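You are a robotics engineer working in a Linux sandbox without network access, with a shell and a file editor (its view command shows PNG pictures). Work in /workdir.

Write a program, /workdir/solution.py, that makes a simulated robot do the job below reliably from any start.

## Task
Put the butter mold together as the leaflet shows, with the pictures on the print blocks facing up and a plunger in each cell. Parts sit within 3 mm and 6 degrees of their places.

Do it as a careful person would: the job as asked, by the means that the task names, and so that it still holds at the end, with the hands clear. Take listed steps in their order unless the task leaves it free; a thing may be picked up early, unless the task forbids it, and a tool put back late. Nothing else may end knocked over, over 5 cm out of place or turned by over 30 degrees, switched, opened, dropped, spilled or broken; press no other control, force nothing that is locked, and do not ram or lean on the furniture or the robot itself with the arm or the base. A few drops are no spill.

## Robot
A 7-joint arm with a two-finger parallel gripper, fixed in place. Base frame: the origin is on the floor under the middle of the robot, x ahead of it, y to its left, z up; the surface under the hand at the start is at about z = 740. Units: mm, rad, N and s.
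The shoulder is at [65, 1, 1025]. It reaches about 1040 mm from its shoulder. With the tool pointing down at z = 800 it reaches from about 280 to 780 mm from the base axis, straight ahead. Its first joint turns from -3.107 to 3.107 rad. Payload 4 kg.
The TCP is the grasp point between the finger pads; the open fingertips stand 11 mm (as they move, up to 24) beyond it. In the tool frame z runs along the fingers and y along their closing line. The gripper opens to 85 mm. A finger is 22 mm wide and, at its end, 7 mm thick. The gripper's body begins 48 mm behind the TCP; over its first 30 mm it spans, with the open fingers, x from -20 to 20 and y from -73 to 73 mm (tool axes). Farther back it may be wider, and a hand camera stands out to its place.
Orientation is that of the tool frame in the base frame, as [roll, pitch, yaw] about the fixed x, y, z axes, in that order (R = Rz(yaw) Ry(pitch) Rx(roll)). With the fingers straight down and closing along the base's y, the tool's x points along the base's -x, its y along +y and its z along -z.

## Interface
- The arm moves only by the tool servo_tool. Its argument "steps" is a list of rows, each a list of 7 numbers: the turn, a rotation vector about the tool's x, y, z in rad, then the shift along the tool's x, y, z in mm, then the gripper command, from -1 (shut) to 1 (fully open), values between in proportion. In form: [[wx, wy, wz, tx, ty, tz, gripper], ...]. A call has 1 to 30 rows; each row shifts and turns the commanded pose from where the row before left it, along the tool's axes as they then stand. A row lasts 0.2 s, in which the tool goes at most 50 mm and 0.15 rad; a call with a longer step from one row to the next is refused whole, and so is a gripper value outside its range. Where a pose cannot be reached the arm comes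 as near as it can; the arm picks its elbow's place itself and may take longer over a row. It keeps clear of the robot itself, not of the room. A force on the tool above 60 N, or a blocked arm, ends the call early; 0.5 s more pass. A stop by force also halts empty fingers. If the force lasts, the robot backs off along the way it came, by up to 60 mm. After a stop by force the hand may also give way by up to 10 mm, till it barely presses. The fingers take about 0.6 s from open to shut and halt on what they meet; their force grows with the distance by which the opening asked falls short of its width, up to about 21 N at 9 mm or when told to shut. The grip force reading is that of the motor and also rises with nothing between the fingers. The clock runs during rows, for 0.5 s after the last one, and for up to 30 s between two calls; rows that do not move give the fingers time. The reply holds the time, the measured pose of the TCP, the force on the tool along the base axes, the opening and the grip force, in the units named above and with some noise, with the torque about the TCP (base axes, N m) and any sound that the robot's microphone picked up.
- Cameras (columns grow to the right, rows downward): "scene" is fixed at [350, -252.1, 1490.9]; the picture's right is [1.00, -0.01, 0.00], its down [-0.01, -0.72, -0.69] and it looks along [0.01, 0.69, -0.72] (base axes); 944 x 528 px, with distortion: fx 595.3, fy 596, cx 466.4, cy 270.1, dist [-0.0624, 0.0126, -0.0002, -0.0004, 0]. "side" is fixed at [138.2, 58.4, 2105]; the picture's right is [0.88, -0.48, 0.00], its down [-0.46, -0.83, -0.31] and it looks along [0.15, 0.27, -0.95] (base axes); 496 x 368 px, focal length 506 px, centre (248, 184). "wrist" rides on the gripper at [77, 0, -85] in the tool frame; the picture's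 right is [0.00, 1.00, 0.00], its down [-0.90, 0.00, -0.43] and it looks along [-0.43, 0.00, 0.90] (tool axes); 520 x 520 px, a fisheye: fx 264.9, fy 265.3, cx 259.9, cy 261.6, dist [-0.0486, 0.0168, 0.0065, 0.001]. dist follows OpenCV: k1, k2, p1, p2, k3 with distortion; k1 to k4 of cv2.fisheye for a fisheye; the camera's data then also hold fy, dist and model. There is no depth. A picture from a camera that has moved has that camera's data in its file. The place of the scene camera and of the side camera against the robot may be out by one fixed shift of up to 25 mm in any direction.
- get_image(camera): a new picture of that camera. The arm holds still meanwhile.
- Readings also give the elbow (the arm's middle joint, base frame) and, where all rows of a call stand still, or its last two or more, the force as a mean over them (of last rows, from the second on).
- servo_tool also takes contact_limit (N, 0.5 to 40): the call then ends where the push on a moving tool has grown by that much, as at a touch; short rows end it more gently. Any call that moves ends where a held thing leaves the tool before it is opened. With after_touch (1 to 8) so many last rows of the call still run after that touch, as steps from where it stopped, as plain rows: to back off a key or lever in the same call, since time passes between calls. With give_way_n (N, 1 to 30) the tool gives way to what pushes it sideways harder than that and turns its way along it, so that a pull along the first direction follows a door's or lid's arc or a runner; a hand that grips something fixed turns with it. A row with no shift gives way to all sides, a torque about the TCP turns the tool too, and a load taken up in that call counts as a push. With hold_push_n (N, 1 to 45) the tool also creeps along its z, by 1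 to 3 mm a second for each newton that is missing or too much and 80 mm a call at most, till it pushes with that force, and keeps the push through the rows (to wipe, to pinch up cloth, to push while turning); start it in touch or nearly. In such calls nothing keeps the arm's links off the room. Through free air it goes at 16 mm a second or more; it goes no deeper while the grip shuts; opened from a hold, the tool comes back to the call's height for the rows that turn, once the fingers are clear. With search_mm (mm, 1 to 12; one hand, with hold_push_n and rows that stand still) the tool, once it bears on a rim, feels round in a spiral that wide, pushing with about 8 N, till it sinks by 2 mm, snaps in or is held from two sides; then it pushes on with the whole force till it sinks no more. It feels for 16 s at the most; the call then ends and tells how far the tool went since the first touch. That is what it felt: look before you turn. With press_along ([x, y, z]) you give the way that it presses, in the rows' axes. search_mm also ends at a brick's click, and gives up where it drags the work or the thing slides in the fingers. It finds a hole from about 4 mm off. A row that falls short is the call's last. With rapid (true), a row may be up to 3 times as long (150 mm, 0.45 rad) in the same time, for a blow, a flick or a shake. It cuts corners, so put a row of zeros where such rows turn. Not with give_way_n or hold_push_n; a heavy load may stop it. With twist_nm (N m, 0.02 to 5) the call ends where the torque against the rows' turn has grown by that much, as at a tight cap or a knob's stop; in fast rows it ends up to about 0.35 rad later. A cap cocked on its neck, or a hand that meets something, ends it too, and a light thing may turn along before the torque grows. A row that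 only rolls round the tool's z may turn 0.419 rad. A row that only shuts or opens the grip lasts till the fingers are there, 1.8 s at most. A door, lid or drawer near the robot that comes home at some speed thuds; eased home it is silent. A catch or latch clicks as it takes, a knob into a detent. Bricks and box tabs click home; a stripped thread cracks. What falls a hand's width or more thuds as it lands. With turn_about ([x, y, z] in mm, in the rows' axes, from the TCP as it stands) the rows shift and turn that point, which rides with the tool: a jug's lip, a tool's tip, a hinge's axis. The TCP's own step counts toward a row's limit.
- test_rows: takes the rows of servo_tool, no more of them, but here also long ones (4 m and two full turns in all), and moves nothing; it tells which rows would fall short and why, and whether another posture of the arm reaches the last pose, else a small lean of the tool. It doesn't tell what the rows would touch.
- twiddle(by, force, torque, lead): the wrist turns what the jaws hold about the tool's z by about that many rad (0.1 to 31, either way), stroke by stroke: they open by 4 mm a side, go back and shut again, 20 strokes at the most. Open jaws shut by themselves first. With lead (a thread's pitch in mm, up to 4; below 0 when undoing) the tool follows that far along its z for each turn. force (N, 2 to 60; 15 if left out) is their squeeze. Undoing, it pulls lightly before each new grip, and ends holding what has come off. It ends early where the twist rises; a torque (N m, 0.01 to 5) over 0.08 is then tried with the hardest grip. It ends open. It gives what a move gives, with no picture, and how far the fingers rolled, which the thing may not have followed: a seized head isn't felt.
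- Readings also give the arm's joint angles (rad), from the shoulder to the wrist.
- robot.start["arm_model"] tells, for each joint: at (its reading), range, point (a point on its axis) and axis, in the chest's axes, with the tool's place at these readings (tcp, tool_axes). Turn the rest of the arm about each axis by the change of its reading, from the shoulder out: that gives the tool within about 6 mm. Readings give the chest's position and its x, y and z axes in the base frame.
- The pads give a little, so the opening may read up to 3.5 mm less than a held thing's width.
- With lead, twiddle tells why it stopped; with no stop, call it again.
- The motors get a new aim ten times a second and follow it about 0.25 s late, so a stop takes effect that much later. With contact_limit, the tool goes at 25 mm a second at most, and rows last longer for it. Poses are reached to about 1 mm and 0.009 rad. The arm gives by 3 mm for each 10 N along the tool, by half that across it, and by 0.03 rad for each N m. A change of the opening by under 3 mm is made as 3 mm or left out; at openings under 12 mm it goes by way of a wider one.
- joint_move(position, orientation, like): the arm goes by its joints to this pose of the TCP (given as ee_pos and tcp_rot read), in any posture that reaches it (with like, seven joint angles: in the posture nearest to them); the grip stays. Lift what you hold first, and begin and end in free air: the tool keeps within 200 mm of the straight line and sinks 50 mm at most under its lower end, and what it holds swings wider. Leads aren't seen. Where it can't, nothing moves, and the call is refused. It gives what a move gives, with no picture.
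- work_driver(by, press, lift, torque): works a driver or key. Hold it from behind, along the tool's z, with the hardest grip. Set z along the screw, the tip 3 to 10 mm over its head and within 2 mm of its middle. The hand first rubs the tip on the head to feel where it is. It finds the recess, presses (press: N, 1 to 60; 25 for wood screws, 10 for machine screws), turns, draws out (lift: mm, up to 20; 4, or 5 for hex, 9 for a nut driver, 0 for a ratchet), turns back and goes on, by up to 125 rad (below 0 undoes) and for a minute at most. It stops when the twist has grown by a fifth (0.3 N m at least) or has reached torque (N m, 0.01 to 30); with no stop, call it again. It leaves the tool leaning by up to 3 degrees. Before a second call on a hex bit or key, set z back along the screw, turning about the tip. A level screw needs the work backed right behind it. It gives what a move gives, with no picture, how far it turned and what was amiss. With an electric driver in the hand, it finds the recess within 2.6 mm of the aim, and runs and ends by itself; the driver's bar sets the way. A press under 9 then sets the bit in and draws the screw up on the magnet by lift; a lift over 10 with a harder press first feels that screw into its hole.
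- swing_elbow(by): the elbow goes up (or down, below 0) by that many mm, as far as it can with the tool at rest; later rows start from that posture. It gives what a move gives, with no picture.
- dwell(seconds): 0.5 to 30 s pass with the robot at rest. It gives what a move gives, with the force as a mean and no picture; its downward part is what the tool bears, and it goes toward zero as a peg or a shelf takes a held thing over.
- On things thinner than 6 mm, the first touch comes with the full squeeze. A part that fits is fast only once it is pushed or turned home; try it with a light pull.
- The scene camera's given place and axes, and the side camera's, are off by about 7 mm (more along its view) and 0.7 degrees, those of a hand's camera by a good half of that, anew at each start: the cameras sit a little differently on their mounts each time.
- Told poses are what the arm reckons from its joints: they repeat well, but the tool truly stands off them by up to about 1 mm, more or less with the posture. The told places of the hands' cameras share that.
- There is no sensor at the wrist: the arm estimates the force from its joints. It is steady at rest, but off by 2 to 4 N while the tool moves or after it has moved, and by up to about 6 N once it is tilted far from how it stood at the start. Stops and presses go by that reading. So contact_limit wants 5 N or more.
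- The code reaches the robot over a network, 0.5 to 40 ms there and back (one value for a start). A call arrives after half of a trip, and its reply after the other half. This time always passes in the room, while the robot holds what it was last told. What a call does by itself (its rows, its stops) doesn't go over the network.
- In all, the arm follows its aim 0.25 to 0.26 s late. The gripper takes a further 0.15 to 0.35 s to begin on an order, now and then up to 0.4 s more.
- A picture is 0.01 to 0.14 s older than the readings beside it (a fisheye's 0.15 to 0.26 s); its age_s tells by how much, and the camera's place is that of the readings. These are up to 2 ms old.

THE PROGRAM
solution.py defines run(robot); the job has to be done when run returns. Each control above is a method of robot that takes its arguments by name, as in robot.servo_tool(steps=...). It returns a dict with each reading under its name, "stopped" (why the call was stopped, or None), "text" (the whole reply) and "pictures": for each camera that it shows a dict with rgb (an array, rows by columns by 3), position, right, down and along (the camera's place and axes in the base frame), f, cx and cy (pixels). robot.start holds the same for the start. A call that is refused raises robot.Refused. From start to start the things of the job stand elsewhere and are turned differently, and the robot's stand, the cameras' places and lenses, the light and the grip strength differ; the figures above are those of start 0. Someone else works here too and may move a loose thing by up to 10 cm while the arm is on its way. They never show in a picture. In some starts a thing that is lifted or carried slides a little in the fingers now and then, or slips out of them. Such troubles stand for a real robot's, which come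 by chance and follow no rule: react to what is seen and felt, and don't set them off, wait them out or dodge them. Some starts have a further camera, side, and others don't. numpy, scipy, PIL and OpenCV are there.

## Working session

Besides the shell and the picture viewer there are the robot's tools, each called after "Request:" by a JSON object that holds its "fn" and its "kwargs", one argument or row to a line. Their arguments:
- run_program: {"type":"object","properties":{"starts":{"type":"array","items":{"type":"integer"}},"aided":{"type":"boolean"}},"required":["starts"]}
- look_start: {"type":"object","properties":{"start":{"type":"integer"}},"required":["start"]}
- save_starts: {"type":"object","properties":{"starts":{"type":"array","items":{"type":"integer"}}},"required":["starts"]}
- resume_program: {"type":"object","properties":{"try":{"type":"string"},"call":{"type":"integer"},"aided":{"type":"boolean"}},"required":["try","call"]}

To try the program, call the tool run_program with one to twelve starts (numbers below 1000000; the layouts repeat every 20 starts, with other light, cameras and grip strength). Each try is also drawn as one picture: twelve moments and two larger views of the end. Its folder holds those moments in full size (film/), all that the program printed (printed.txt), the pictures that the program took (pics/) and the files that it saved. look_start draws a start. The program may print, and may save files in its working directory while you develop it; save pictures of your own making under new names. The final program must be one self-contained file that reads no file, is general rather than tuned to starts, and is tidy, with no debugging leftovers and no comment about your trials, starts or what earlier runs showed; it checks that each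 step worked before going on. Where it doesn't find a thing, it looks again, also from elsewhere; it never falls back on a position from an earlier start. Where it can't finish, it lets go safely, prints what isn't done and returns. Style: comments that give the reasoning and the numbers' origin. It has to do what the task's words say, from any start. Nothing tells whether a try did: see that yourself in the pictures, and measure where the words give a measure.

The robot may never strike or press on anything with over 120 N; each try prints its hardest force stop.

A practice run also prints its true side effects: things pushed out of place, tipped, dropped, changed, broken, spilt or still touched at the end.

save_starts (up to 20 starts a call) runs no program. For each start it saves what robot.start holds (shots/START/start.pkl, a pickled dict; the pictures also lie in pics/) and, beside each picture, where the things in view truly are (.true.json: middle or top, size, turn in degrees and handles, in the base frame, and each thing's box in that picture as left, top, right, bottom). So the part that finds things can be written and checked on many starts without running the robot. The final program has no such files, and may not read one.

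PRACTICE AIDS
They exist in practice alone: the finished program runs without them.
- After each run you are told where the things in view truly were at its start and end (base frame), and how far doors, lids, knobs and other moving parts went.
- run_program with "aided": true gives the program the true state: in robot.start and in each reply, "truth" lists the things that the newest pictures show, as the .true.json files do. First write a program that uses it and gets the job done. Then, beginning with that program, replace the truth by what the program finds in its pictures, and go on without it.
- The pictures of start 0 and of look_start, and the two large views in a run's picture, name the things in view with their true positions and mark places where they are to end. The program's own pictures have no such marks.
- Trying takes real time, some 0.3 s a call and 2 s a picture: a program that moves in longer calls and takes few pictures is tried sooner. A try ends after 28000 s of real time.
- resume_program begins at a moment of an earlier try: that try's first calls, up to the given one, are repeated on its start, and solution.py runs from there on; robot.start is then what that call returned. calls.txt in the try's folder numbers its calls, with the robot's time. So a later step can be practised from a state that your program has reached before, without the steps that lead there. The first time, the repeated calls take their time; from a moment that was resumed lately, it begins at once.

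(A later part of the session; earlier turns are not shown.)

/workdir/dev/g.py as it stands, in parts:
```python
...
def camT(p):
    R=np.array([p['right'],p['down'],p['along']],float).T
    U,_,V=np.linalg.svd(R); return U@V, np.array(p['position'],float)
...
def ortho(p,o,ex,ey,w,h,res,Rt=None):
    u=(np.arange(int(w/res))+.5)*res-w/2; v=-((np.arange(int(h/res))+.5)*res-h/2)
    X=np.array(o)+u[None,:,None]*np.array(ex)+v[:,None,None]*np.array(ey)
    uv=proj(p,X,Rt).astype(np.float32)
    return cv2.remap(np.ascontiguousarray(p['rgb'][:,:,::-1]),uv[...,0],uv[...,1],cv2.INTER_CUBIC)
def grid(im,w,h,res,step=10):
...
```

Request:
{"fn": "run_program", "kwargs": {
  "starts": [0]
}}

```text
start 0: the program ran to its end; ended at 80 s after 81 calls; force stops 0; side effects: none; picture: runs/003_start0/film.png
truly, at the start (base frame, mm): marble mold base middle [281.0, 454.0, 752.0], turned 1.0 degrees; print block middle [360.0, 209.0, 754.0], turned -42.0 degrees; print block middle [408.0, 261.0, 754.0], turned -42.0 degrees; print block middle [455.0, 312.0, 754.0], turned -42.0 degrees; print block middle [674.0, 396.0, 750.0], turned 118.0 degrees; grooved side board middle [-9.0, 739.0, 775.0], turned 45.0 degrees; grooved side board middle [33.0, 697.0, 775.0], turned 45.0 degrees; mold divider middle [13.0, 562.0, 777.0], turned 45.0 degrees; mold divider middle [52.0, 601.0, 777.0], turned 45.0 degrees; mold divider middle [90.0, 640.0, 777.0], turned 45.0 degrees; mold divider middle [129.0, 680.0, 777.0], turned 45.0 degrees; mold divider middle [168.0, 719.0, 777.0], turned 45.0 degrees; mold clamp middle [655.0, 303.0, 767.0], turned -134.0 degrees; mold clamp middle [568.0, 228.0, 771.0], turned 164.0 degrees; butter plunger middle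 [418.0, 156.0, 780.0], turned -42.0 degrees; butter plunger middle [471.0, 235.0, 780.0], turned -155.0 degrees
truly, at the end (base frame, mm): marble mold base middle [281.0, 454.0, 752.0], turned 1.0 degrees; print block middle [360.0, 209.0, 754.0], turned -42.0 degrees; print block middle [408.0, 261.0, 754.0], turned -42.0 degrees; print block middle [455.0, 312.0, 754.0], turned -42.0 degrees; print block middle [674.0, 396.0, 750.0], turned 118.0 degrees; grooved side board middle [-9.0, 739.0, 775.0], turned 45.0 degrees; grooved side board middle [33.0, 697.0, 775.0], turned 45.0 degrees; mold divider middle [13.0, 562.0, 777.0], turned 45.0 degrees; mold divider middle [52.0, 601.0, 777.0], turned 45.0 degrees; mold divider middle [90.0, 640.0, 777.0], turned 45.0 degrees; mold divider middle [129.0, 680.0, 777.0], turned 45.0 degrees; mold divider middle [168.0, 719.0, 777.0], turned 45.0 degrees; mold clamp middle [655.0, 303.0, 767.0], turned -134.0 degrees; mold clamp middle [568.0, 228.0, 771.0], turned 164.0 degrees; butter plunger middle [418.0, 156.0, 780.0], turned -42.0 degrees; butter plunger middle [471.0, 235.0, 780.0], turned -155.0 degrees
 as much as was asked; the commanded pose now lies on the row's line, as far along as the tool got
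zero t 66.2 [ -0.4  -0.2 135.9] [ 0.6  4.  -4. ] F [0.6, 2.0, 0.3] w 0.0 16.2 None
up t 67.1 [ 0.3 -0.5 80.2] [ 1.6  5.  -3. ] F [0.4, 1.8, 0.7] w 0.0 16.3 None
grip0.0 t 68.5 [-0.  -0.4 80.4] [ 0.4  3.  -3. ] F [0.9, 1.7, 0.9] w 43.2 0.0 None
d t 69.2 [ -0.6  -0.2 120.1] [-1.6  4.  -3. ] F [0.1, 0.7, -0.2] w 43.2 0.1 None
touch t 71.0 [ -0.7  -0.6 137.8] [ 0.6  4.  -3. ] F [0.3, 1.4, 1.5] w 43.2 0.1 stopped in row 6: the force on the tool changed by as much as was asked; the commanded pose now lies on the row's line, as far along as the tool got
time: 71.0
ee_pos: [249.3, 330.6, 762.2]
tcp_rot: [-3.141, -0.004, 0.003]
force: [0.3, 1.4, 1.5]
ft_torque: [-0.18, 0.04, 0.1]
gripper_width: 43.2
grip_force: 0.1
joint angles: [0.97, 0.656, -0.11, 2.077, 0.173, 0.415, -1.213]
elbow: [209.0, 208.1, 1359.1]
joints allow a turn about the tool's z of: [3.142, -5.236]
chest position: [-0.0, -0.1, 1024.7]
chest axes: [[1.0, 0.0, 0.0], [0.0, 1.0, 0.0], [0.0, 0.0, 1.0]]
stopped in row 6: the force on the tool changed by as much as was asked; the commanded pose now lies on the row's line, as far along as the tool got
zero t 72.1 [ -0.6  -0.7 137.8] [ 0.6  4.  -3. ] F [0.3, 1.4, 1.0] w 43.2 0.0 None
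up t 73.0 [-0.3 -0.2 79.9] [ 2.6  5.  -4. ] F [-1.2, 1.4, -1.9] w 43.2 0.0 None
grip1.0 t 74.3 [-0.1 -0.1 79.9] [ 1.6  2.  -2. ] F [-1.5, 1.2, -0.7] w 85.1 0.0 None
d t 75.1 [ -0.5  -0.2 120.2] [ 1.6 -0.  -0. ] F [0.3, 0.9, 1.6] w 85.1 0.1 None
touch t 77.4 [ -0.5   0.  149. ] [-0.6  0.  -2. ] F [0.7, 1.5, 2.1] w 85.1 0.1 stopped in row 9: the force on the tool changed by as much as was asked; the commanded pose now lies on the row's line, as far along as the tool got
time: 77.4
ee_pos: [249.5, 330.0, 751.0]
tcp_rot: [3.141, 0.0, 0.002]
force: [0.7, 1.5, 2.1]
ft_torque: [-0.08, 0.38, -0.1]
gripper_width: 85.1
grip_force: 0.1
joint angles: [0.977, 0.684, -0.096, 2.08, 0.164, 0.384, -1.203]
elbow: [213.0, 217.0, 1350.9]
joints allow a turn about the tool's z of: [3.142, -5.236]
chest position: [-0.0, -0.1, 1024.7]
chest axes: [[1.0, 0.0, 0.0], [0.0, 1.0, 0.0], [0.0, 0.0, 1.0]]
stopped in row 9: the force on the tool changed by as much as was asked; the commanded pose now lies on the row's line, as far along as the tool got
zero t 78.5 [ -0.2  -0.1 148.9] [ 1.6  2.  -0. ] F [1.0, 1.5, 1.4] w 85.1 0.1 None
up t 79.6 [-0.2 -0.2 80.2] [ 3.6  2.  -2. ] F [0.4, 0.3, -0.5] w 85.1 0.0 None
```

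```bash
cd /workdir; head -88 runs/003_start0/printed.txt | cut -c1-150
```

```text
jm t 8.3 [ 0.1 -0.2  0. ] [ 3.6 -4.  -5. ] F [0.8, 0.7, 0.7] w 85.1 0.1 None
time: 8.3
ee_pos: [250.1, 330.2, 900.0]
tcp_rot: [-3.138, 0.004, 0.005]
force: [0.8, 0.7, 0.7]
ft_torque: [-0.13, 0.25, -0.26]
gripper_width: 85.1
grip_force: 0.1
joint angles: [0.88, 0.368, -0.211, 1.939, 0.096, 0.843, -1.136]
elbow: [159.9, 111.8, 1417.9]
chest position: [-0.0, -0.1, 1024.7]
chest axes: [[1.0, 0.0, 0.0], [0.0, 1.0, 0.0], [0.0, 0.0, 1.0]]
zero t 9.0 [ 0.2 -0.1  0.2] [ 1.6 -4.  -5. ] F [0.2, 0.8, 0.5] w 85.1 0.1 None
zero t 9.7 [ 0.2 -0.1  0.2] [ 1.6 -4.  -5. ] F [0.5, 0.8, 0.5] w 85.1 0.1 None
zero t 10.5 [ 0.2 -0.1  0.2] [ 1.6 -4.  -5. ] F [0.4, 0.7, 0.6] w 85.1 0.0 None
+3 t 11.2 [ 0.2 -0.   0.2] [ 1.6 -4.  -5. ] F [0.4, 0.7, 0.7] w 85.1 0.1 None
+3 t 11.9 [ 0.2 -0.1  0.2] [ 1.6 -4.  -5. ] F [0.5, 0.6, 0.6] w 85.1 0.1 None
+3 t 12.7 [ 0.2 -0.1  0.2] [ 1.6 -4.  -5. ] F [0.4, 0.9, 0.3] w 85.1 0.1 None
+3 t 13.4 [ 0.2 -0.   0.2] [ 1.6 -4.  -5. ] F [0.4, 0.4, 0.4] w 85.1 0.1 None
+3 t 14.1 [1.6 0.2 0.1] [ 1.6 -4.  -5. ] F [0.0, 0.8, 0.2] w 85.1 0.1 None
+3 t 14.8 [1.4 0.2 0.2] [ 1.6 -4.  -5. ] F [-0.2, 0.9, 0.4] w 85.1 0.1 None
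-3 t 15.5 [ 0.3 -0.   0.1] [ 1.6 -3.  -4. ] F [-0.3, 0.5, 0.8] w 85.1 0.1 None
-3 t 16.3 [ 0.3 -0.   0. ] [ 1.6 -4.  -5. ] F [-0.1, 0.3, 0.5] w 85.1 0.0 None
-3 t 17.0 [ 0.3 -0.   0.1] [ 1.6 -4.  -5. ] F [-0.1, 0.5, 0.7] w 85.1 0.0 None
+4 t 17.7 [ 0.3 -0.   0.1] [ 1.6 -4.  -5. ] F [-0.4, 0.1, 0.9] w 85.1 0.0 None
+4 t 18.5 [ 0.3 -0.   0.1] [ 1.6 -4.  -5. ] F [-0.2, 0.4, 0.6] w 85.1 0.0 None
+4 t 19.2 [-0.6  0.9  0.3] [ 3.6 -4.  -5. ] F [0.5, 1.7, 0.6] w 85.1 0.1 None
+4 t 19.9 [-0.6  0.9  0.3] [ 1.6 -4.  -5. ] F [0.5, 1.8, 0.6] w 85.1 0.1 None
+4 t 20.6 [-0.6  0.9  0.4] [ 1.6 -4.  -5. ] F [0.6, 1.4, 0.4] w 85.1 0.1 None
+4 t 21.4 [-0.6  0.9  0.4] [ 1.6 -4.  -5. ] F [0.5, 1.6, 0.6] w 85.1 0.1 None
-4 t 22.1 [-0.6  0.9  0.4] [ 1.6 -4.  -5. ] F [0.7, 1.7, 0.5] w 85.1 0.1 None
-4 t 22.8 [-0.8 -0.1  0.3] [ 1.6 -4.  -5. ] F [0.4, 1.1, 1.1] w 85.1 0.0 None
-4 t 23.5 [-0.7  0.   0.3] [ 1.6 -4.  -5. ] F [0.2, 1.0, 1.1] w 85.1 0.1 None
+5 t 24.2 [-0.7  0.   0.2] [ 1.6 -4.  -5. ] F [0.1, 0.7, 1.2] w 85.1 0.1 None
+5 t 25.0 [-0.7  0.   0.3] [ 1.6 -4.  -5. ] F [0.4, 1.1, 1.1] w 85.1 0.2 None
+5 t 25.7 [-0.7  0.   0.3] [ 1.6 -4.  -5. ] F [0.3, 0.8, 0.9] w 85.1 0.0 None
+5 t 26.4 [-0.7  0.   0.3] [ 1.6 -4.  -5. ] F [0.2, 1.1, 1.2] w 85.1 0.1 None
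+5 t 27.1 [-0.8  0.1  1.4] [ 1.6 -4.  -5. ] F [0.1, 1.3, 1.5] w 85.1 0.2 None
+5 t 27.9 [-0.7  0.1  1.2] [ 1.6 -4.  -5. ] F [0.2, 1.3, 1.2] w 85.1 0.0 None
-5 t 28.6 [-0.7  0.1  1.2] [ 1.6 -4.  -5. ] F [0.2, 1.3, 1.3] w 85.1 0.1 None
-5 t 29.3 [-0.7 -0.1  0. ] [ 3.6 -4.  -5. ] F [0.3, 1.4, 0.5] w 85.1 0.0 None
-5 t 30.1 [-0.7  0.   0.2] [ 1.6 -4.  -5. ] F [0.3, 1.6, 0.4] w 85.1 0.1 None
rz t 30.8 [-0.8 -0.2 -0.8] [ 3.6 -4.   3. ] F [0.5, 1.1, 0.4] w 85.1 0.0 None
rz t 31.5 [-0.8 -0.1 -0.6] [ 1.6 -4.   3. ] F [0.3, 1.3, 0.3] w 85.1 0.1 None
rz t 32.2 [-0.8 -0.1 -0.6] [ 1.6 -4.   3. ] F [0.2, 1.3, 0.3] w 85.1 0.1 None
rz t 33.0 [-0.8 -0.1 -0.6] [ 1.6 -4.   3. ] F [0.2, 1.2, 0.3] w 85.1 0.0 None
-rz t 33.7 [-0.8 -0.1 -0.6] [ 1.6 -4.   3. ] F [0.4, 1.4, 0.4] w 85.1 0.0 None
-rz t 34.4 [-0.8 -0.1 -0.6] [ 1.6 -4.   3. ] F [0.3, 1.4, 0.4] w 85.1 0.0 None
ry t 35.1 [ 0.1 -0.2 -0.8] [ 1.6  5.  -5. ] F [0.2, 1.1, -0.6] w 85.1 0.0 None
ry t 35.9 [-0.  -0.3 -0.9] [ 1.6  5.  -5. ] F [0.1, 1.2, -0.3] w 85.1 0.1 None
-ry t 36.6 [-0.  -0.2 -0.8] [ 1.6  5.  -5. ] F [-0.1, 1.2, -0.4] w 85.1 0.1 None
down20 t 37.3 [-0.6  0.2 20.4] [-1.6  3.  -5. ] F [-0.5, 1.4, 1.6] w 85.1 0.1 None
zero t 38.4 [-0.3 -0.5 19.4] [-1.6  3.  -4. ] F [-0.5, 1.2, 0.3] w 85.1 0.1 None
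up20 t 39.2 [-0.8 -0.3 -0.5] [ 0.4  3.  -4. ] F [0.4, 1.0, -2.8] w 85.1 0.0 None
down20 t 39.9 [-0.2 -0.8 20. ] [-1.6  2.  -4. ] F [1.1, 2.0, 0.2] w 85.1 0.1 None
zero t 41.0 [-0.3 -0.8 19.5] [-1.6  3.  -4. ] F [1.1, 2.0, 0.2] w 85.1 0.2 None
up20 t 41.7 [-0.9 -0.4 -0.2] [ 0.4  3.  -4. ] F [-0.5, 0.8, 0.2] w 85.1 0.1 None
down20 t 42.5 [-0.4  0.2 20.3] [-1.6  2.  -4. ] F [1.0, 1.2, 1.5] w 85.1 0.0 None
zero t 43.6 [-0.4  0.1 19.8] [-1.6  3.  -4. ] F [0.9, 1.3, 1.4] w 85.1 0.1 None
up20 t 44.3 [-0.4 -0.5 -0.6] [ 0.4  3.  -4. ] F [-0.5, 1.1, -1.2] w 85.1 0.0 None
down20s t 46.8 [-0.6 -0.2 19.8] [-1.6  3.  -4. ] F [1.3, 0.4, 0.3] w 85.1 0.1 None
up20s t 49.4 [-0.6 -0.7 -0.9] [ 0.4  3.  -4. ] F [-0.3, 1.0, -1.8] w 85.1 0.0 None
down20s t 51.9 [ 0.   0.  19.7] [-1.6  3.  -4. ] F [0.5, 2.5, 1.7] w 85.1 0.1 None
up20s t 54.4 [-0.1 -0.2 -0.6] [ 0.4  3.  -4. ] F [0.4, 0.0, 0.1] w 85.1 0.0 None
d t 55.3 [-0.3 -0.5 79.6] [-1.6  2.  -4. ] F [0.2, 1.4, 1.1] w 85.1 0.0 None
grip1.0 t 56.1 [-0.2 -0.3 79.5] [-1.6  3.  -4. ] F [0.0, 1.2, 1.2] w 85.1 0.0 None
grip0.5 t 57.2 [-0.2 -0.3 79.5] [ 0.4  3.  -4. ] F [-0.1, 1.2, 1.1] w 64.1 0.1 None
grip0.0 t 58.4 [-0.2 -0.3 79.5] [-1.6  3.  -4. ] F [-0.2, 1.2, 1.0] w 41.9 0.1 None
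grip-0.4 t 59.5 [-0.2 -0.3 79.5] [ 0.4  3.  -4. ] F [-0.2, 1.1, 1.1] w 25.2 0.0 None
grip-0.7 t 60.7 [-0.2 -0.3 79.5] [ 0.4  3.  -4. ] F [-0.2, 1.3, 1.1] w 13.1 0.1 None
grip-1.0 t 61.8 [-0.2 -0.3 79.5] [-1.6  3.  -4. ] F [-0.1, 1.2, 1.1] w 0.0 16.6 None
grip-1.0 t 62.6 [-0.2 -0.3 79.5] [ 0.4  3.  -4. ] F [-0.1, 1.1, 1.2] w 0.0 16.1 None
d t 63.3 [ -0.2   0.1 119.8] [-2.6  2.  -5. ] F [-0.1, 1.6, 0.4] w 0.0 16.0 None
touch t 65.0 [ -0.5  -0.1 135.9] [-1.6  2.  -4. ] F [1.0, 2.1, 1.2] w 0.0 15.6 stopped in row 6: the force on the tool changed by as much as was asked
time: 65.0
ee_pos: [249.5, 330.1, 764.1]
tcp_rot: [3.14, -0.002, 0.004]
force: [1.0, 2.1, 1.2]
ft_torque: [-0.13, 0.46, 0.03]
gripper_width: 0.0
grip_force: 15.6
joint angles: [0.963, 0.653, -0.119, 2.075, 0.182, 0.424, -1.218]
elbow: [210.0, 205.8, 1360.0]
joints allow a turn about the tool's z of: [3.142, -5.236]
chest position: [-0.0, -0.1, 1024.7]
chest axes: [[1.0, 0.0, 0.0], [0.0, 1.0, 0.0], [0.0, 0.0, 1.0]]
stopped in row 6: the force on the tool changed by as much as was asked; the commanded pose now lies on the row's line, as far along as the tool got
zero t 66.2 [ -0.4  -0.2 135.9] [ 0.6  4.  -4. ] F [0.6, 2.0, 0.3] w 0.0 16.2 None
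```

```bash
cd /workdir; cat > solution.py <<'EOF'
import numpy as np, pickle, time
from scipy.spatial.transform import Rotation as Rot
def pose(r): return np.array(r['ee_pos'],float), Rot.from_euler('xyz',r['tcp_rot']).as_matrix()
def down(yaw,tilt=0):
    return Rot.from_euler('z',yaw).as_matrix()@np.diag([-1.,1,-1])@Rot.from_euler('y',tilt).as_matrix()
def run(robot):
    log=[]; rng=np.random.default_rng(0)
    p=np.array([250.3,330.2,900.1]); R=down(np.pi+0.6)
    p0,R0=p.copy(),R.copy()
    r=robot.joint_move(position=list(p),orientation=list(Rot.from_matrix(R).as_euler('xyz')),like=[1.0,0.5,0,1.4,0,1.2,-1.0])
    log.append((p,R,r))
    def to(p1,R1):
        nonlocal p,R
        row=list(Rot.from_matrix(R.T@R1).as_rotvec())+list(R.T@(p1-p))+[1]
        r=robot.servo_tool(steps=[[float(x) for x in row],[0,0,0,0,0,0,1]]); p,R=p1,R1
        log.append((p,R,r))
    for i in range(100): to(p0+rng.uniform(-2,2,3),R0)
    for i in range(100): to(p0,R0@Rot.from_rotvec(rng.uniform(-.015,.015,3)).as_matrix())
    for i in range(30): to(p0+np.array([0.1*i,0,0]),R0)
    for i in range(30): to(p0+np.array([3-0.1*i,0,0]),R0)
    pickle.dump(log,open('log.pkl','wb'))
EOF
python3 -c "import matplotlib; print(matplotlib.__version__)"
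```

```text
Traceback (most recent call last):
  File "<string>", line 1, in <module>
    import matplotlib; print(matplotlib.__version__)
    ^^^^^^^^^^^^^^^^^
ModuleNotFoundError: No module named 'matplotlib'
```

Request:
{"fn": "run_program", "kwargs": {
  "starts": [0]
}}

```text
start 0: the program ran to its end; ended at 247 s after 261 calls; force stops 0; side effects: none; picture: runs/004_start0/film.png
truly, at the start (base frame, mm): marble mold base middle [281.0, 454.0, 752.0], turned 1.0 degrees; print block middle [360.0, 209.0, 754.0], turned -42.0 degrees; print block middle [408.0, 261.0, 754.0], turned -42.0 degrees; print block middle [455.0, 312.0, 754.0], turned -42.0 degrees; print block middle [674.0, 396.0, 750.0], turned 118.0 degrees; grooved side board middle [-9.0, 739.0, 775.0], turned 45.0 degrees; grooved side board middle [33.0, 697.0, 775.0], turned 45.0 degrees; mold divider middle [13.0, 562.0, 777.0], turned 45.0 degrees; mold divider middle [52.0, 601.0, 777.0], turned 45.0 degrees; mold divider middle [90.0, 640.0, 777.0], turned 45.0 degrees; mold divider middle [129.0, 680.0, 777.0], turned 45.0 degrees; mold divider middle [168.0, 719.0, 777.0], turned 45.0 degrees; mold clamp middle [655.0, 303.0, 767.0], turned -134.0 degrees; mold clamp middle [568.0, 228.0, 771.0], turned 164.0 degrees; butter plunger middle [418.0, 156.0, 780.0], turned -42.0 degrees; butter plunger middle [471.0, 235.0, 780.0], turned -155.0 degrees
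truly, at the end (base frame, mm): marble mold base middle [281.0, 454.0, 752.0], turned 1.0 degrees; print block middle [360.0, 209.0, 754.0], turned -42.0 degrees; print block middle [408.0, 261.0, 754.0], turned -42.0 degrees; print block middle [455.0, 312.0, 754.0], turned -42.0 degrees; print block middle [674.0, 396.0, 750.0], turned 118.0 degrees; grooved side board middle [-9.0, 739.0, 775.0], turned 45.0 degrees; grooved side board middle [33.0, 697.0, 775.0], turned 45.0 degrees; mold divider middle [13.0, 562.0, 777.0], turned 45.0 degrees; mold divider middle [52.0, 601.0, 777.0], turned 45.0 degrees; mold divider middle [90.0, 640.0, 777.0], turned 45.0 degrees; mold divider middle [129.0, 680.0, 777.0], turned 45.0 degrees; mold divider middle [168.0, 719.0, 777.0], turned 45.0 degrees; mold clamp middle [655.0, 303.0, 767.0], turned -134.0 degrees; mold clamp middle [568.0, 228.0, 771.0], turned 164.0 degrees; butter plunger middle [418.0, 156.0, 780.0], turned -42.0 degrees; butter plunger middle [471.0, 235.0, 780.0], turned -155.0 degrees
```

```bash
cd /workdir; cat > dev/plot.py <<'EOF'
import numpy as np, cv2
def sc(xs,ys,title='',S=400):
    im=np.full((S,S,3),255,np.uint8); xs=np.array(xs); ys=np.array(ys)
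    x0,x1,y0,y1=xs.min(),xs.max(),ys.min(),ys.max()
    for x,y in zip(xs,ys): cv2.circle(im,(int(20+(x-x0)/(x1-x0+1e-9)*(S-40)),int(S-20-(y-y0)/(y1-y0+1e-9)*(S-50))),2,(200,0,0),-1)
    cv2.putText(im,'%s x[%.1f,%.1f] y[%.1f,%.1f]'%(title,x0,x1,y0,y1),(3,14),0,0.45,(0,0,0))
    cv2.rectangle(im,(0,0),(S-1,S-1),(0,0,0)); return im
EOF
python3 -c "
import sys; sys.path.insert(0,'dev')
from g import *; from plot import sc
L=pickle.load(open('runs/004_start0/log.pkl','rb'))
P=np.array([l[0] for l in L]); M=np.array([l[2]['ee_pos'] for l in L]); R0=L[0][1]
W=np.array([Rot.from_matrix(l[1]@R0.T).as_rotvec() for l in L])*1000
V=np.array([Rot.from_matrix(Rot.from_euler('xyz',l[2]['tcp_rot']).as_matrix()@R0.T).as_rotvec() for l in L])*1000
a=[sc(P[1:101,i],M[1:101,i],'p%d'%i) for i in range(3)]+[sc(M[1:101,0],M[1:101,1],'xy')]
b=[sc(W[101:201,i],V[101:201,i],'r%d'%i) for i in range(3)]+[sc(V[101:201,0],V[101:201,1],'rxy')]
c=[sc(range(len(L)),M[:,i]-P[:,i],'e%d'%i) for i in range(3)]+[sc(P[201:,0],M[201:,0],'sweep')]
cv2.imwrite('v/t.png',np.vstack([np.hstack(x) for x in (a,b,c)]))
"
```

```text
(no output)
```

View /workdir/v/t.png

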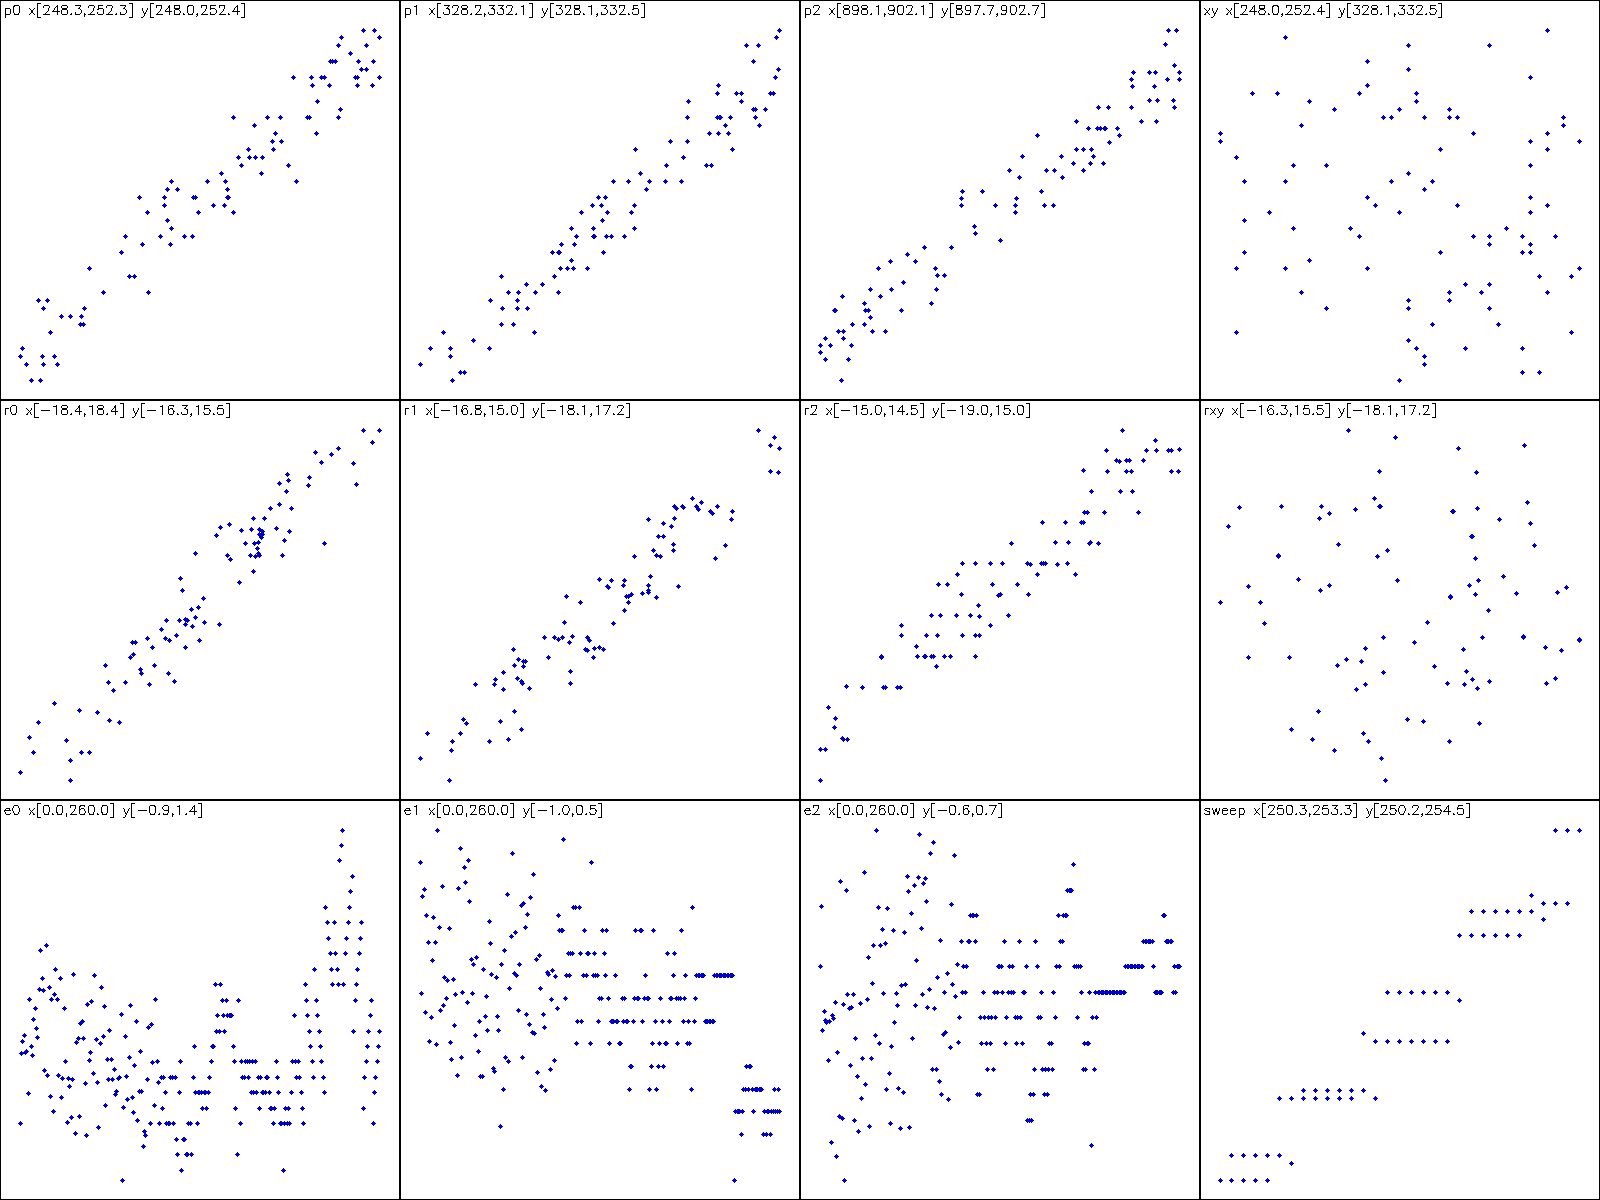

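```bash
cd /workdir; python3 -c "
import sys; sys.path.insert(0,'dev')
from g import *; from plot import sc
np.set_printoptions(precision=2,suppress=True,linewidth=200)
L=pickle.load(open('runs/004_start0/log.pkl','rb'))
P=np.array([l[0] for l in L]); M=np.array([l[2]['ee_pos'] for l in L]); R0=L[0][1]
W=np.array([Rot.from_matrix(l[1]@R0.T).as_rotvec() for l in L])*1000
V=np.array([Rot.from_matrix(Rot.from_euler('xyz',l[2]['tcp_rot']).as_matrix()@R0.T).as_rotvec() for l in L])*1000
a=[sc(P[1:101,i]-M[:100,i],np.diff(M[:101,i]),'p%d'%i) for i in range(3)]+[sc(range(100),M[1:101,0]%1,'frac')]
b=[sc(W[101:201,i]-V[100:200,i],np.diff(V[100:201,i]),'r%d'%i) for i in range(3)]+[sc(range(100),V[101:201,2]%8.727,'frac')]
cv2.imwrite('v/t.png',np.vstack([np.hstack(x) for x in (a,b)]))
print(np.c_[P[201:,0],M[201:]][::2].T)
"
```

```text
[[250.3 250.5 250.7 250.9 251.1 251.3 251.5 251.7 251.9 252.1 252.3 252.5 252.7 252.9 253.1 253.3 253.1 252.9 252.7 252.5 252.3 252.1 251.9 251.7 251.5 251.3 251.1 250.9 250.7 250.5]
 [250.2 250.2 250.2 251.2 251.2 251.2 252.  251.9 251.9 251.9 253.2 253.2 253.2 253.7 253.6 254.5 254.5 253.5 253.5 253.5 252.4 252.5 252.5 252.5 251.3 251.3 251.3 250.4 250.5 250.5]
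 [330.1 330.1 330.1 329.9 329.9 329.9 330.1 330.1 330.1 330.1 330.1 330.1 330.1 329.2 329.5 329.5 329.5 329.6 329.6 329.7 329.5 329.6 329.6 329.6 329.5 329.5 329.4 329.5 329.5 329.6]
 [900.2 900.2 900.2 900.2 900.2 900.2 900.2 900.2 900.2 900.2 900.3 900.3 900.3 900.3 900.3 900.3 900.3 900.4 900.4 900.4 900.3 900.2 900.2 900.2 900.5 900.4 900.4 900.2 900.2 900.3]]
```

View /workdir/v/t.png

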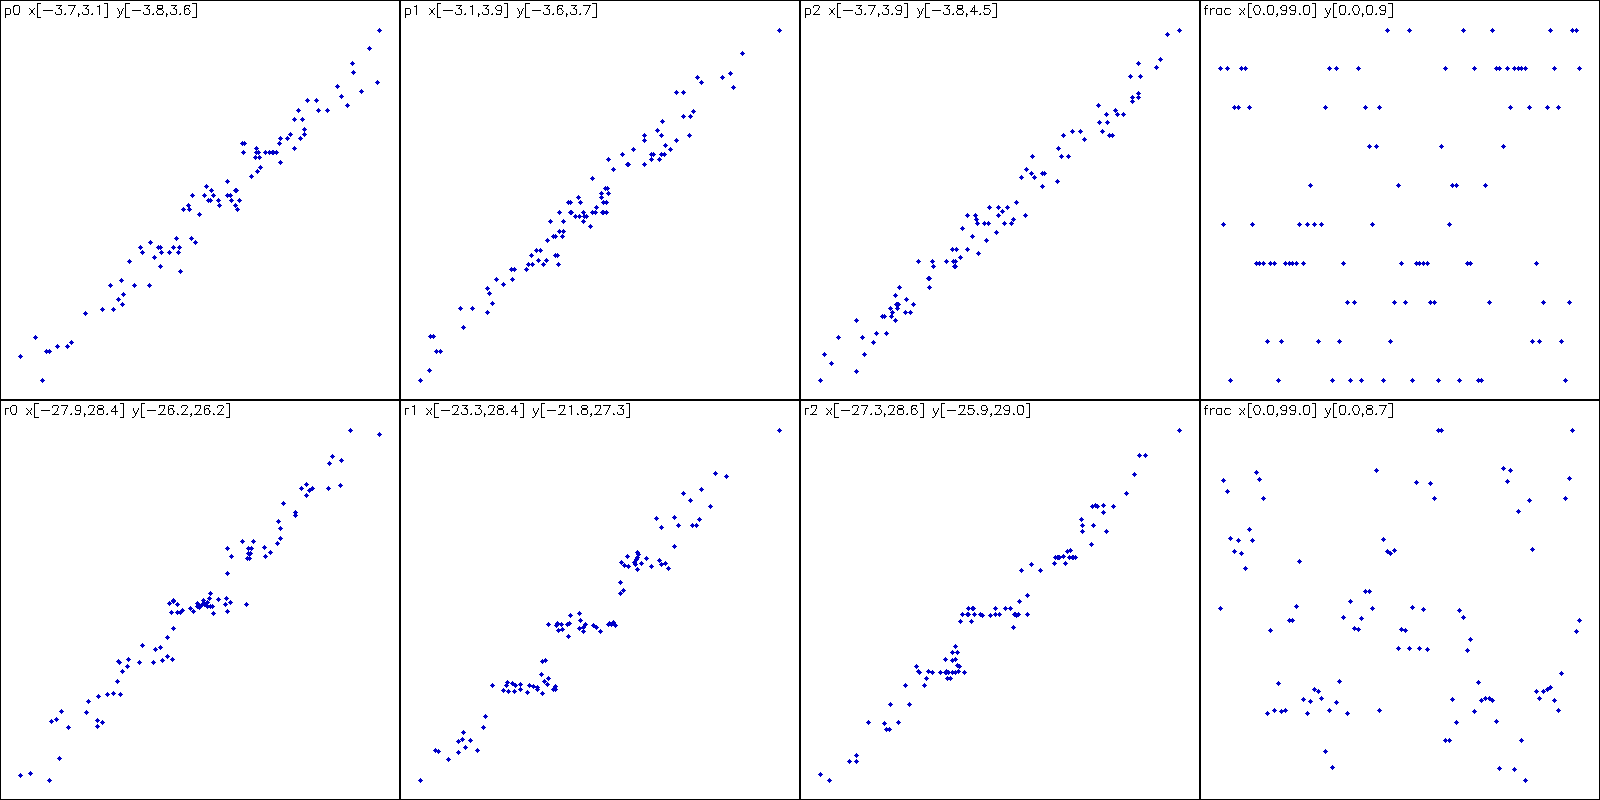

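```bash
cd /workdir; df -h . | tail -1; python3 -c "
import sys; sys.path.insert(0,'dev')
from g import *
np.set_printoptions(precision=3,suppress=True,linewidth=200)
ims=[]
for s in range(20):
    d=pickle.load(open(f'shots/{s}/start.pkl','rb')); p=d['pictures']['wrist']
    R=Rot.from_euler('xyz',d['tcp_rot']).as_matrix(); Rc,t=camT(p)
    if s%2==0: print(s,(t-d['ee_pos'])@R,Rot.from_matrix(R.T@Rc).as_rotvec(),p['f'],p['fy'],p['cx'],p['cy'],p['dist'])
    ims.append(p['rgb'][:,:,::-1])
cv2.imwrite('v/t.png',np.vstack([np.hstack(ims[1:5]),np.hstack(ims[5:9])]))
L=pickle.load(open('runs/002_start0/log.pkl','rb'))
L=pickle.load(open('runs/003_start0/log.pkl','rb'))
for n,r,d in L[:2]:
    p=r['pictures']['wrist'];R=Rot.from_euler('xyz',d['tcp_rot']).as_matrix(); Rc,t=camT(p); print((t-d['ee_pos'])@R,Rot.from_matrix(R.T@Rc).as_rotvec())
cv2.imwrite('v/t2.png',np.vstack([np.hstack([l[1]['pictures']['wrist']['rgb'][220:,:,::-1] for l in L[k:k+3]]) for k in (0,3)]))
"
```

```text
/dev/vda        252G  1.5G   80G   2% /
0 [ 75.8     0.411 -84.3  ] [-0.351 -0.349  1.543] 264.9 265.3 259.9 261.6 [-0.049  0.017  0.006  0.001]
2 [ 76.831   1.281 -84.153] [-0.35  -0.35   1.542] 264.9 265.3 259.9 261.6 [-0.049  0.017  0.006  0.001]
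4 [ 76.429   1.556 -84.552] [-0.347 -0.35   1.543] 264.9 265.3 259.9 261.6 [-0.049  0.017  0.006  0.001]
6 [ 77.099   1.381 -84.299] [-0.348 -0.35   1.544] 264.9 265.3 259.9 261.6 [-0.049  0.017  0.006  0.001]
8 [ 77.8     0.204 -84.5  ] [-0.348 -0.349  1.541] 264.9 265.3 259.9 261.6 [-0.049  0.017  0.006  0.001]
10 [ 77.332  -0.919 -84.556] [-0.35  -0.35   1.543] 264.9 265.3 259.9 261.6 [-0.049  0.017  0.006  0.001]
12 [ 78.131   0.166 -84.456] [-0.348 -0.349  1.545] 264.9 265.3 259.9 261.6 [-0.049  0.017  0.006  0.001]
14 [ 76.699   1.195 -84.299] [-0.349 -0.35   1.542] 264.9 265.3 259.9 261.6 [-0.049  0.017  0.006  0.001]
16 [ 75.831   0.403 -84.452] [-0.349 -0.349  1.542] 264.9 265.3 259.9 261.6 [-0.049  0.017  0.006  0.001]
18 [ 75.53   -0.495 -84.851] [-0.349 -0.346  1.542] 264.9 265.3 259.9 261.6 [-0.049  0.017  0.006  0.001]
[ 77.656  -0.356 -84.468] [-0.346 -0.348  1.542]
[ 77.656  -0.525 -84.467] [-0.348 -0.347  1.543]
```

View /workdir/v/t.png

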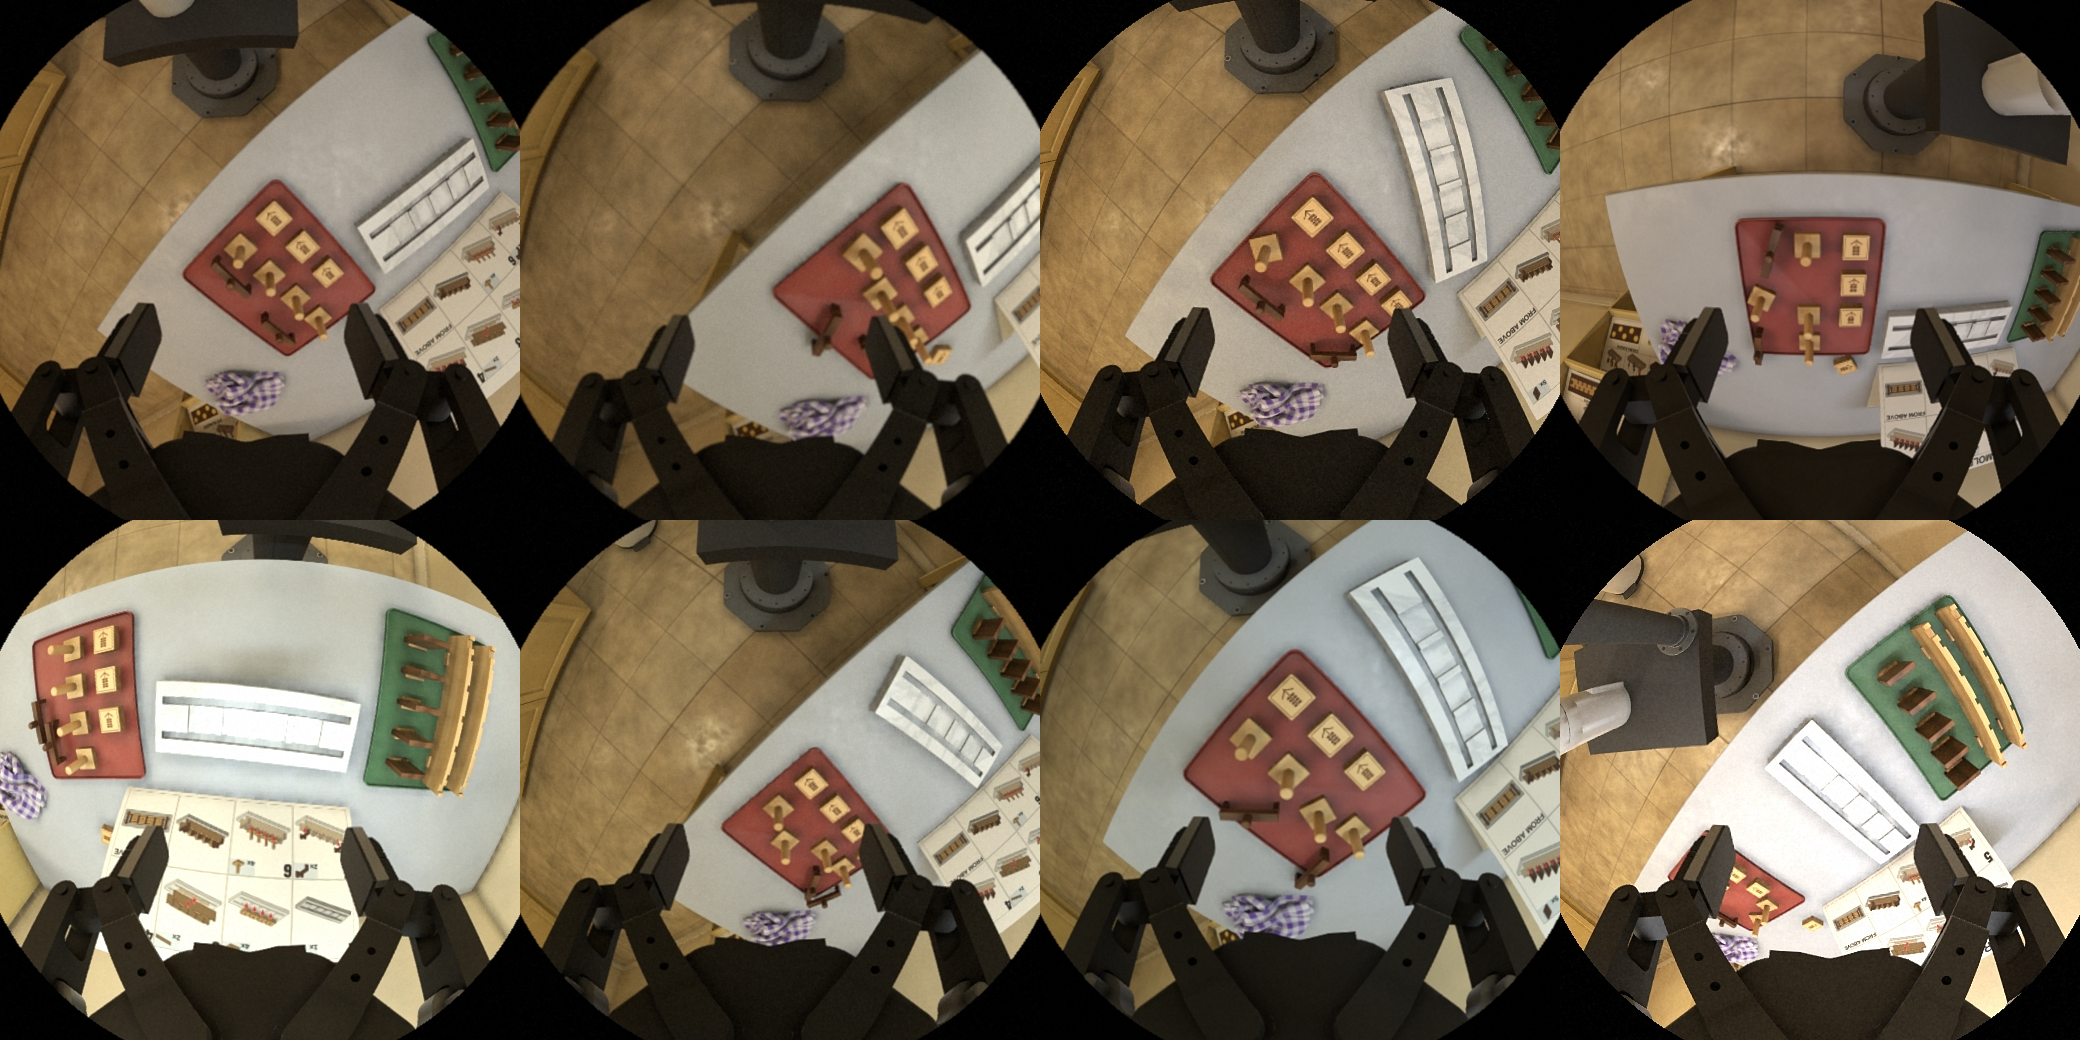

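View /workdir/v/t2.png

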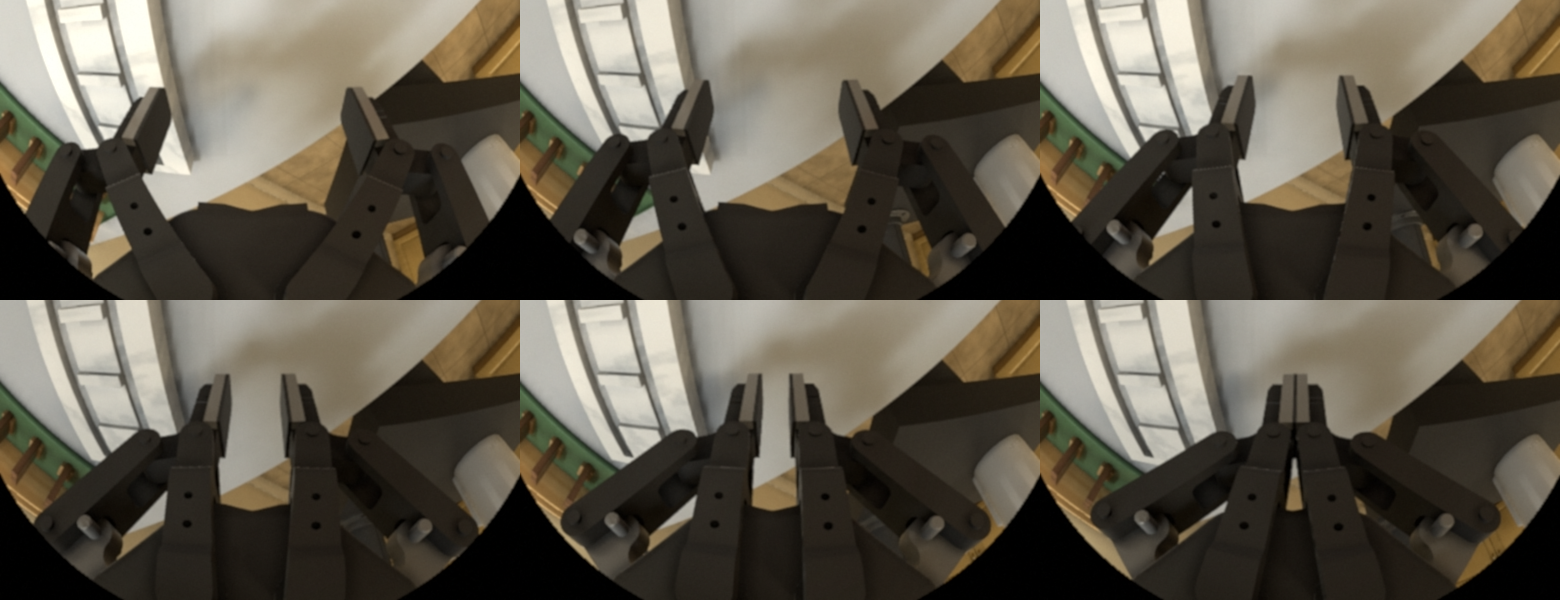

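```bash
cd /workdir; python3 -c "
import sys,json; sys.path.insert(0,'dev')
from g import *
np.set_printoptions(precision=1,suppress=True,linewidth=200)
for s in range(20):
    d=pickle.load(open(f'shots/{s}/start.pkl','rb')); m=d['arm_model']; c=np.array(d['chest position'])
    sh=np.array(m['point'][0])+c
    T=json.load(open(f'shots/{s}/pics/000_scene.true.json'))['things']
    r=sorted([(round(np.hypot(*(np.array(t['centre'][:2])-sh[:2]))),t['name'][-5:]) for t in T])
    print(s,sh,np.array(m['point'][1])+c,np.array(d['joint angles']).round(2),r[0],r[-4:])
"
```

```text
0 [ 60.   -0.1 896.3] [  65.3    0.4 1024.7] [ 1.7  0.5 -0.   1.4  0.   1.2  1.5] (366, 'block') [(698, 'board'), (727, 'vider'), (731, 'block'), (742, 'board')]
1 [ 60.1   0.1 896.4] [  58.1   -4.9 1024.8] [-0.4  0.4 -1.1  1.4  0.4  1.5  2.4] (454, 'block') [(674, 'board'), (714, 'vider'), (716, 'board'), (748, 'block')]
2 [ 60.   -0.1 896.3] [  63.8   -3.9 1024.7] [ 0.8  0.7  1.5  1.7 -0.7  1.4 -2.4] (469, 'block') [(668, 'board'), (686, 'vider'), (691, 'clamp'), (779, 'block')]
3 [ 60.    0.1 896.3] [  57.8   -4.8 1024.7] [-0.4  0.7 -1.1  1.4  0.6  1.5  2.5] (440, 'vider') [(625, 'clamp'), (653, 'vider'), (687, 'block'), (762, 'clamp')]
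4 [ 60.1  -0.1 896.4] [  55.6   -3.  1024.8] [-1.   0.2  0.   1.6  0.   1.4 -2.1] (382, 'vider') [(578, 'vider'), (592, 'unger'), (647, 'block'), (693, 'clamp')]
5 [ 60.1   0.1 896.3] [  61.3   -5.1 1024.7] [ 0.2  0.4  0.6  1.4 -0.2  1.4 -2.8] (367, 'vider') [(558, 'vider'), (654, 'clamp'), (663, 'clamp'), (797, 'block')]
6 [ 60.1   0.1 896.3] [  56.1   -3.5 1024.7] [-0.8  0.7 -1.6  1.5  0.7  1.7  2.5] (443, 'vider') [(662, 'vider'), (717, 'block'), (777, 'clamp'), (833, 'clamp')]
7 [ 60.2   0.  896.4] [  60.1   -5.4 1024.8] [-0.   0.6 -0.7  1.4  0.3  1.3  2.5] (454, 'block') [(674, 'board'), (681, 'vider'), (732, 'clamp'), (813, 'block')]
8 [ 60.   -0.1 896.5] [  65.4   -0.6 1024.9] [ 1.5  0.3  0.   1.4 -0.   1.5  1.7] (393, 'block') [(670, 'board'), (697, 'vider'), (716, 'board'), (727, 'block')]
9 [ 60.1   0.  896.6] [  64.3   -3.3 1025. ] [ 0.9  0.4 -0.   1.4  0.   1.4  2.2] (387, 'block') [(654, 'board'), (694, 'board'), (699, 'vider'), (720, 'block')]
10 [ 60.    0.1 896.4] [  64.4    3.2 1024.8] [ 2.2 -0.8  1.4  1.6  0.8  1.6  2.4] (345, 'block') [(593, 'board'), (635, 'board'), (636, 'vider'), (742, 'block')]
11 [ 59.9   0.2 896.4] [  64.2   -3.  1024.8] [ 0.9  0.4  0.1  1.4 -0.1  1.3  2.3] (408, 'vider') [(603, 'vider'), (610, 'clamp'), (678, 'clamp'), (805, 'block')]
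12 [ 60.1   0.3 896.5] [  59.2   -5.  1024.9] [-0.2  0.5 -0.8  1.5  0.3  1.3  2.5] (336, 'vider') [(550, 'vider'), (565, 'clamp'), (595, 'block'), (654, 'clamp')]
13 [ 60.1   0.  896.5] [  64.8   -2.5 1024.9] [ 1.1  0.3 -0.   1.6  0.   1.3  2. ] (409, 'block') [(631, 'board'), (670, 'vider'), (673, 'board'), (740, 'block')]
14 [ 60.1  -0.1 896.5] [  56.4   -4.  1024.9] [-0.8  0.4 -1.4  1.5  0.4  1.5  2.5] (469, 'block') [(673, 'board'), (695, 'vider'), (742, 'block'), (757, 'clamp')]
15 [ 60.   -0.1 896.5] [  61.5   -5.3 1024.9] [ 0.3  0.5  0.7  1.4 -0.3  1.3 -2.7] (336, 'block') [(610, 'vider'), (618, 'board'), (625, 'clamp'), (733, 'block')]
16 [ 60.1   0.  896.3] [  56.2   -3.7 1024.7] [-0.8  0.8 -1.7  1.6  0.8  1.7  2.3] (522, 'vider') [(689, 'board'), (710, 'block'), (722, 'vider'), (734, 'clamp')]
17 [ 59.9   0.1 896.4] [  64.2   -3.1 1024.8] [ 0.9  0.3 -0.   1.7  0.   1.2  2.2] (435, 'block') [(653, 'clamp'), (689, 'board'), (695, 'vider'), (742, 'block')]
18 [ 59.8   0.3 896.2] [  63.9   -3.2 1024.6] [ 0.9  0.3 -0.   1.6  0.   1.3  2.2] (410, 'vider') [(584, 'board'), (601, 'vider'), (668, 'clamp'), (777, 'block')]
19 [ 60.1   0.  896.4] [  63.9   -3.8 1024.8] [ 0.8  0.3 -0.1  1.6  0.   1.2  2.3] (421, 'block') [(633, 'block'), (646, 'clamp'), (654, 'vider'), (669, 'board')]
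```

```bash
cd /workdir; python3 -c "
import sys,json; sys.path.insert(0,'dev')
from g import *
ims=[]
for s,ax in ((0,0),(4,0),(5,0),(15,0),(9,1),(3,1),(12,0),(10,0)):
    d=pickle.load(open(f'shots/{s}/start.pkl','rb')); p=d['pictures']['scene']
    ex=[-1,0,0] if ax==0 else [0,1,0]
    im=ortho(p,np.array(d['ee_pos'])+[0,0,100],ex,[0,0,1],260,300,0.6)
    im=(255*(im/255.)**0.6).astype(np.uint8)
    ims.append(grid(im,260,300,0.6,20))
cv2.imwrite('v/t.png',np.vstack([np.hstack(ims[:4]),np.hstack(ims[4:])]))
"
```

```text
(no output)
```

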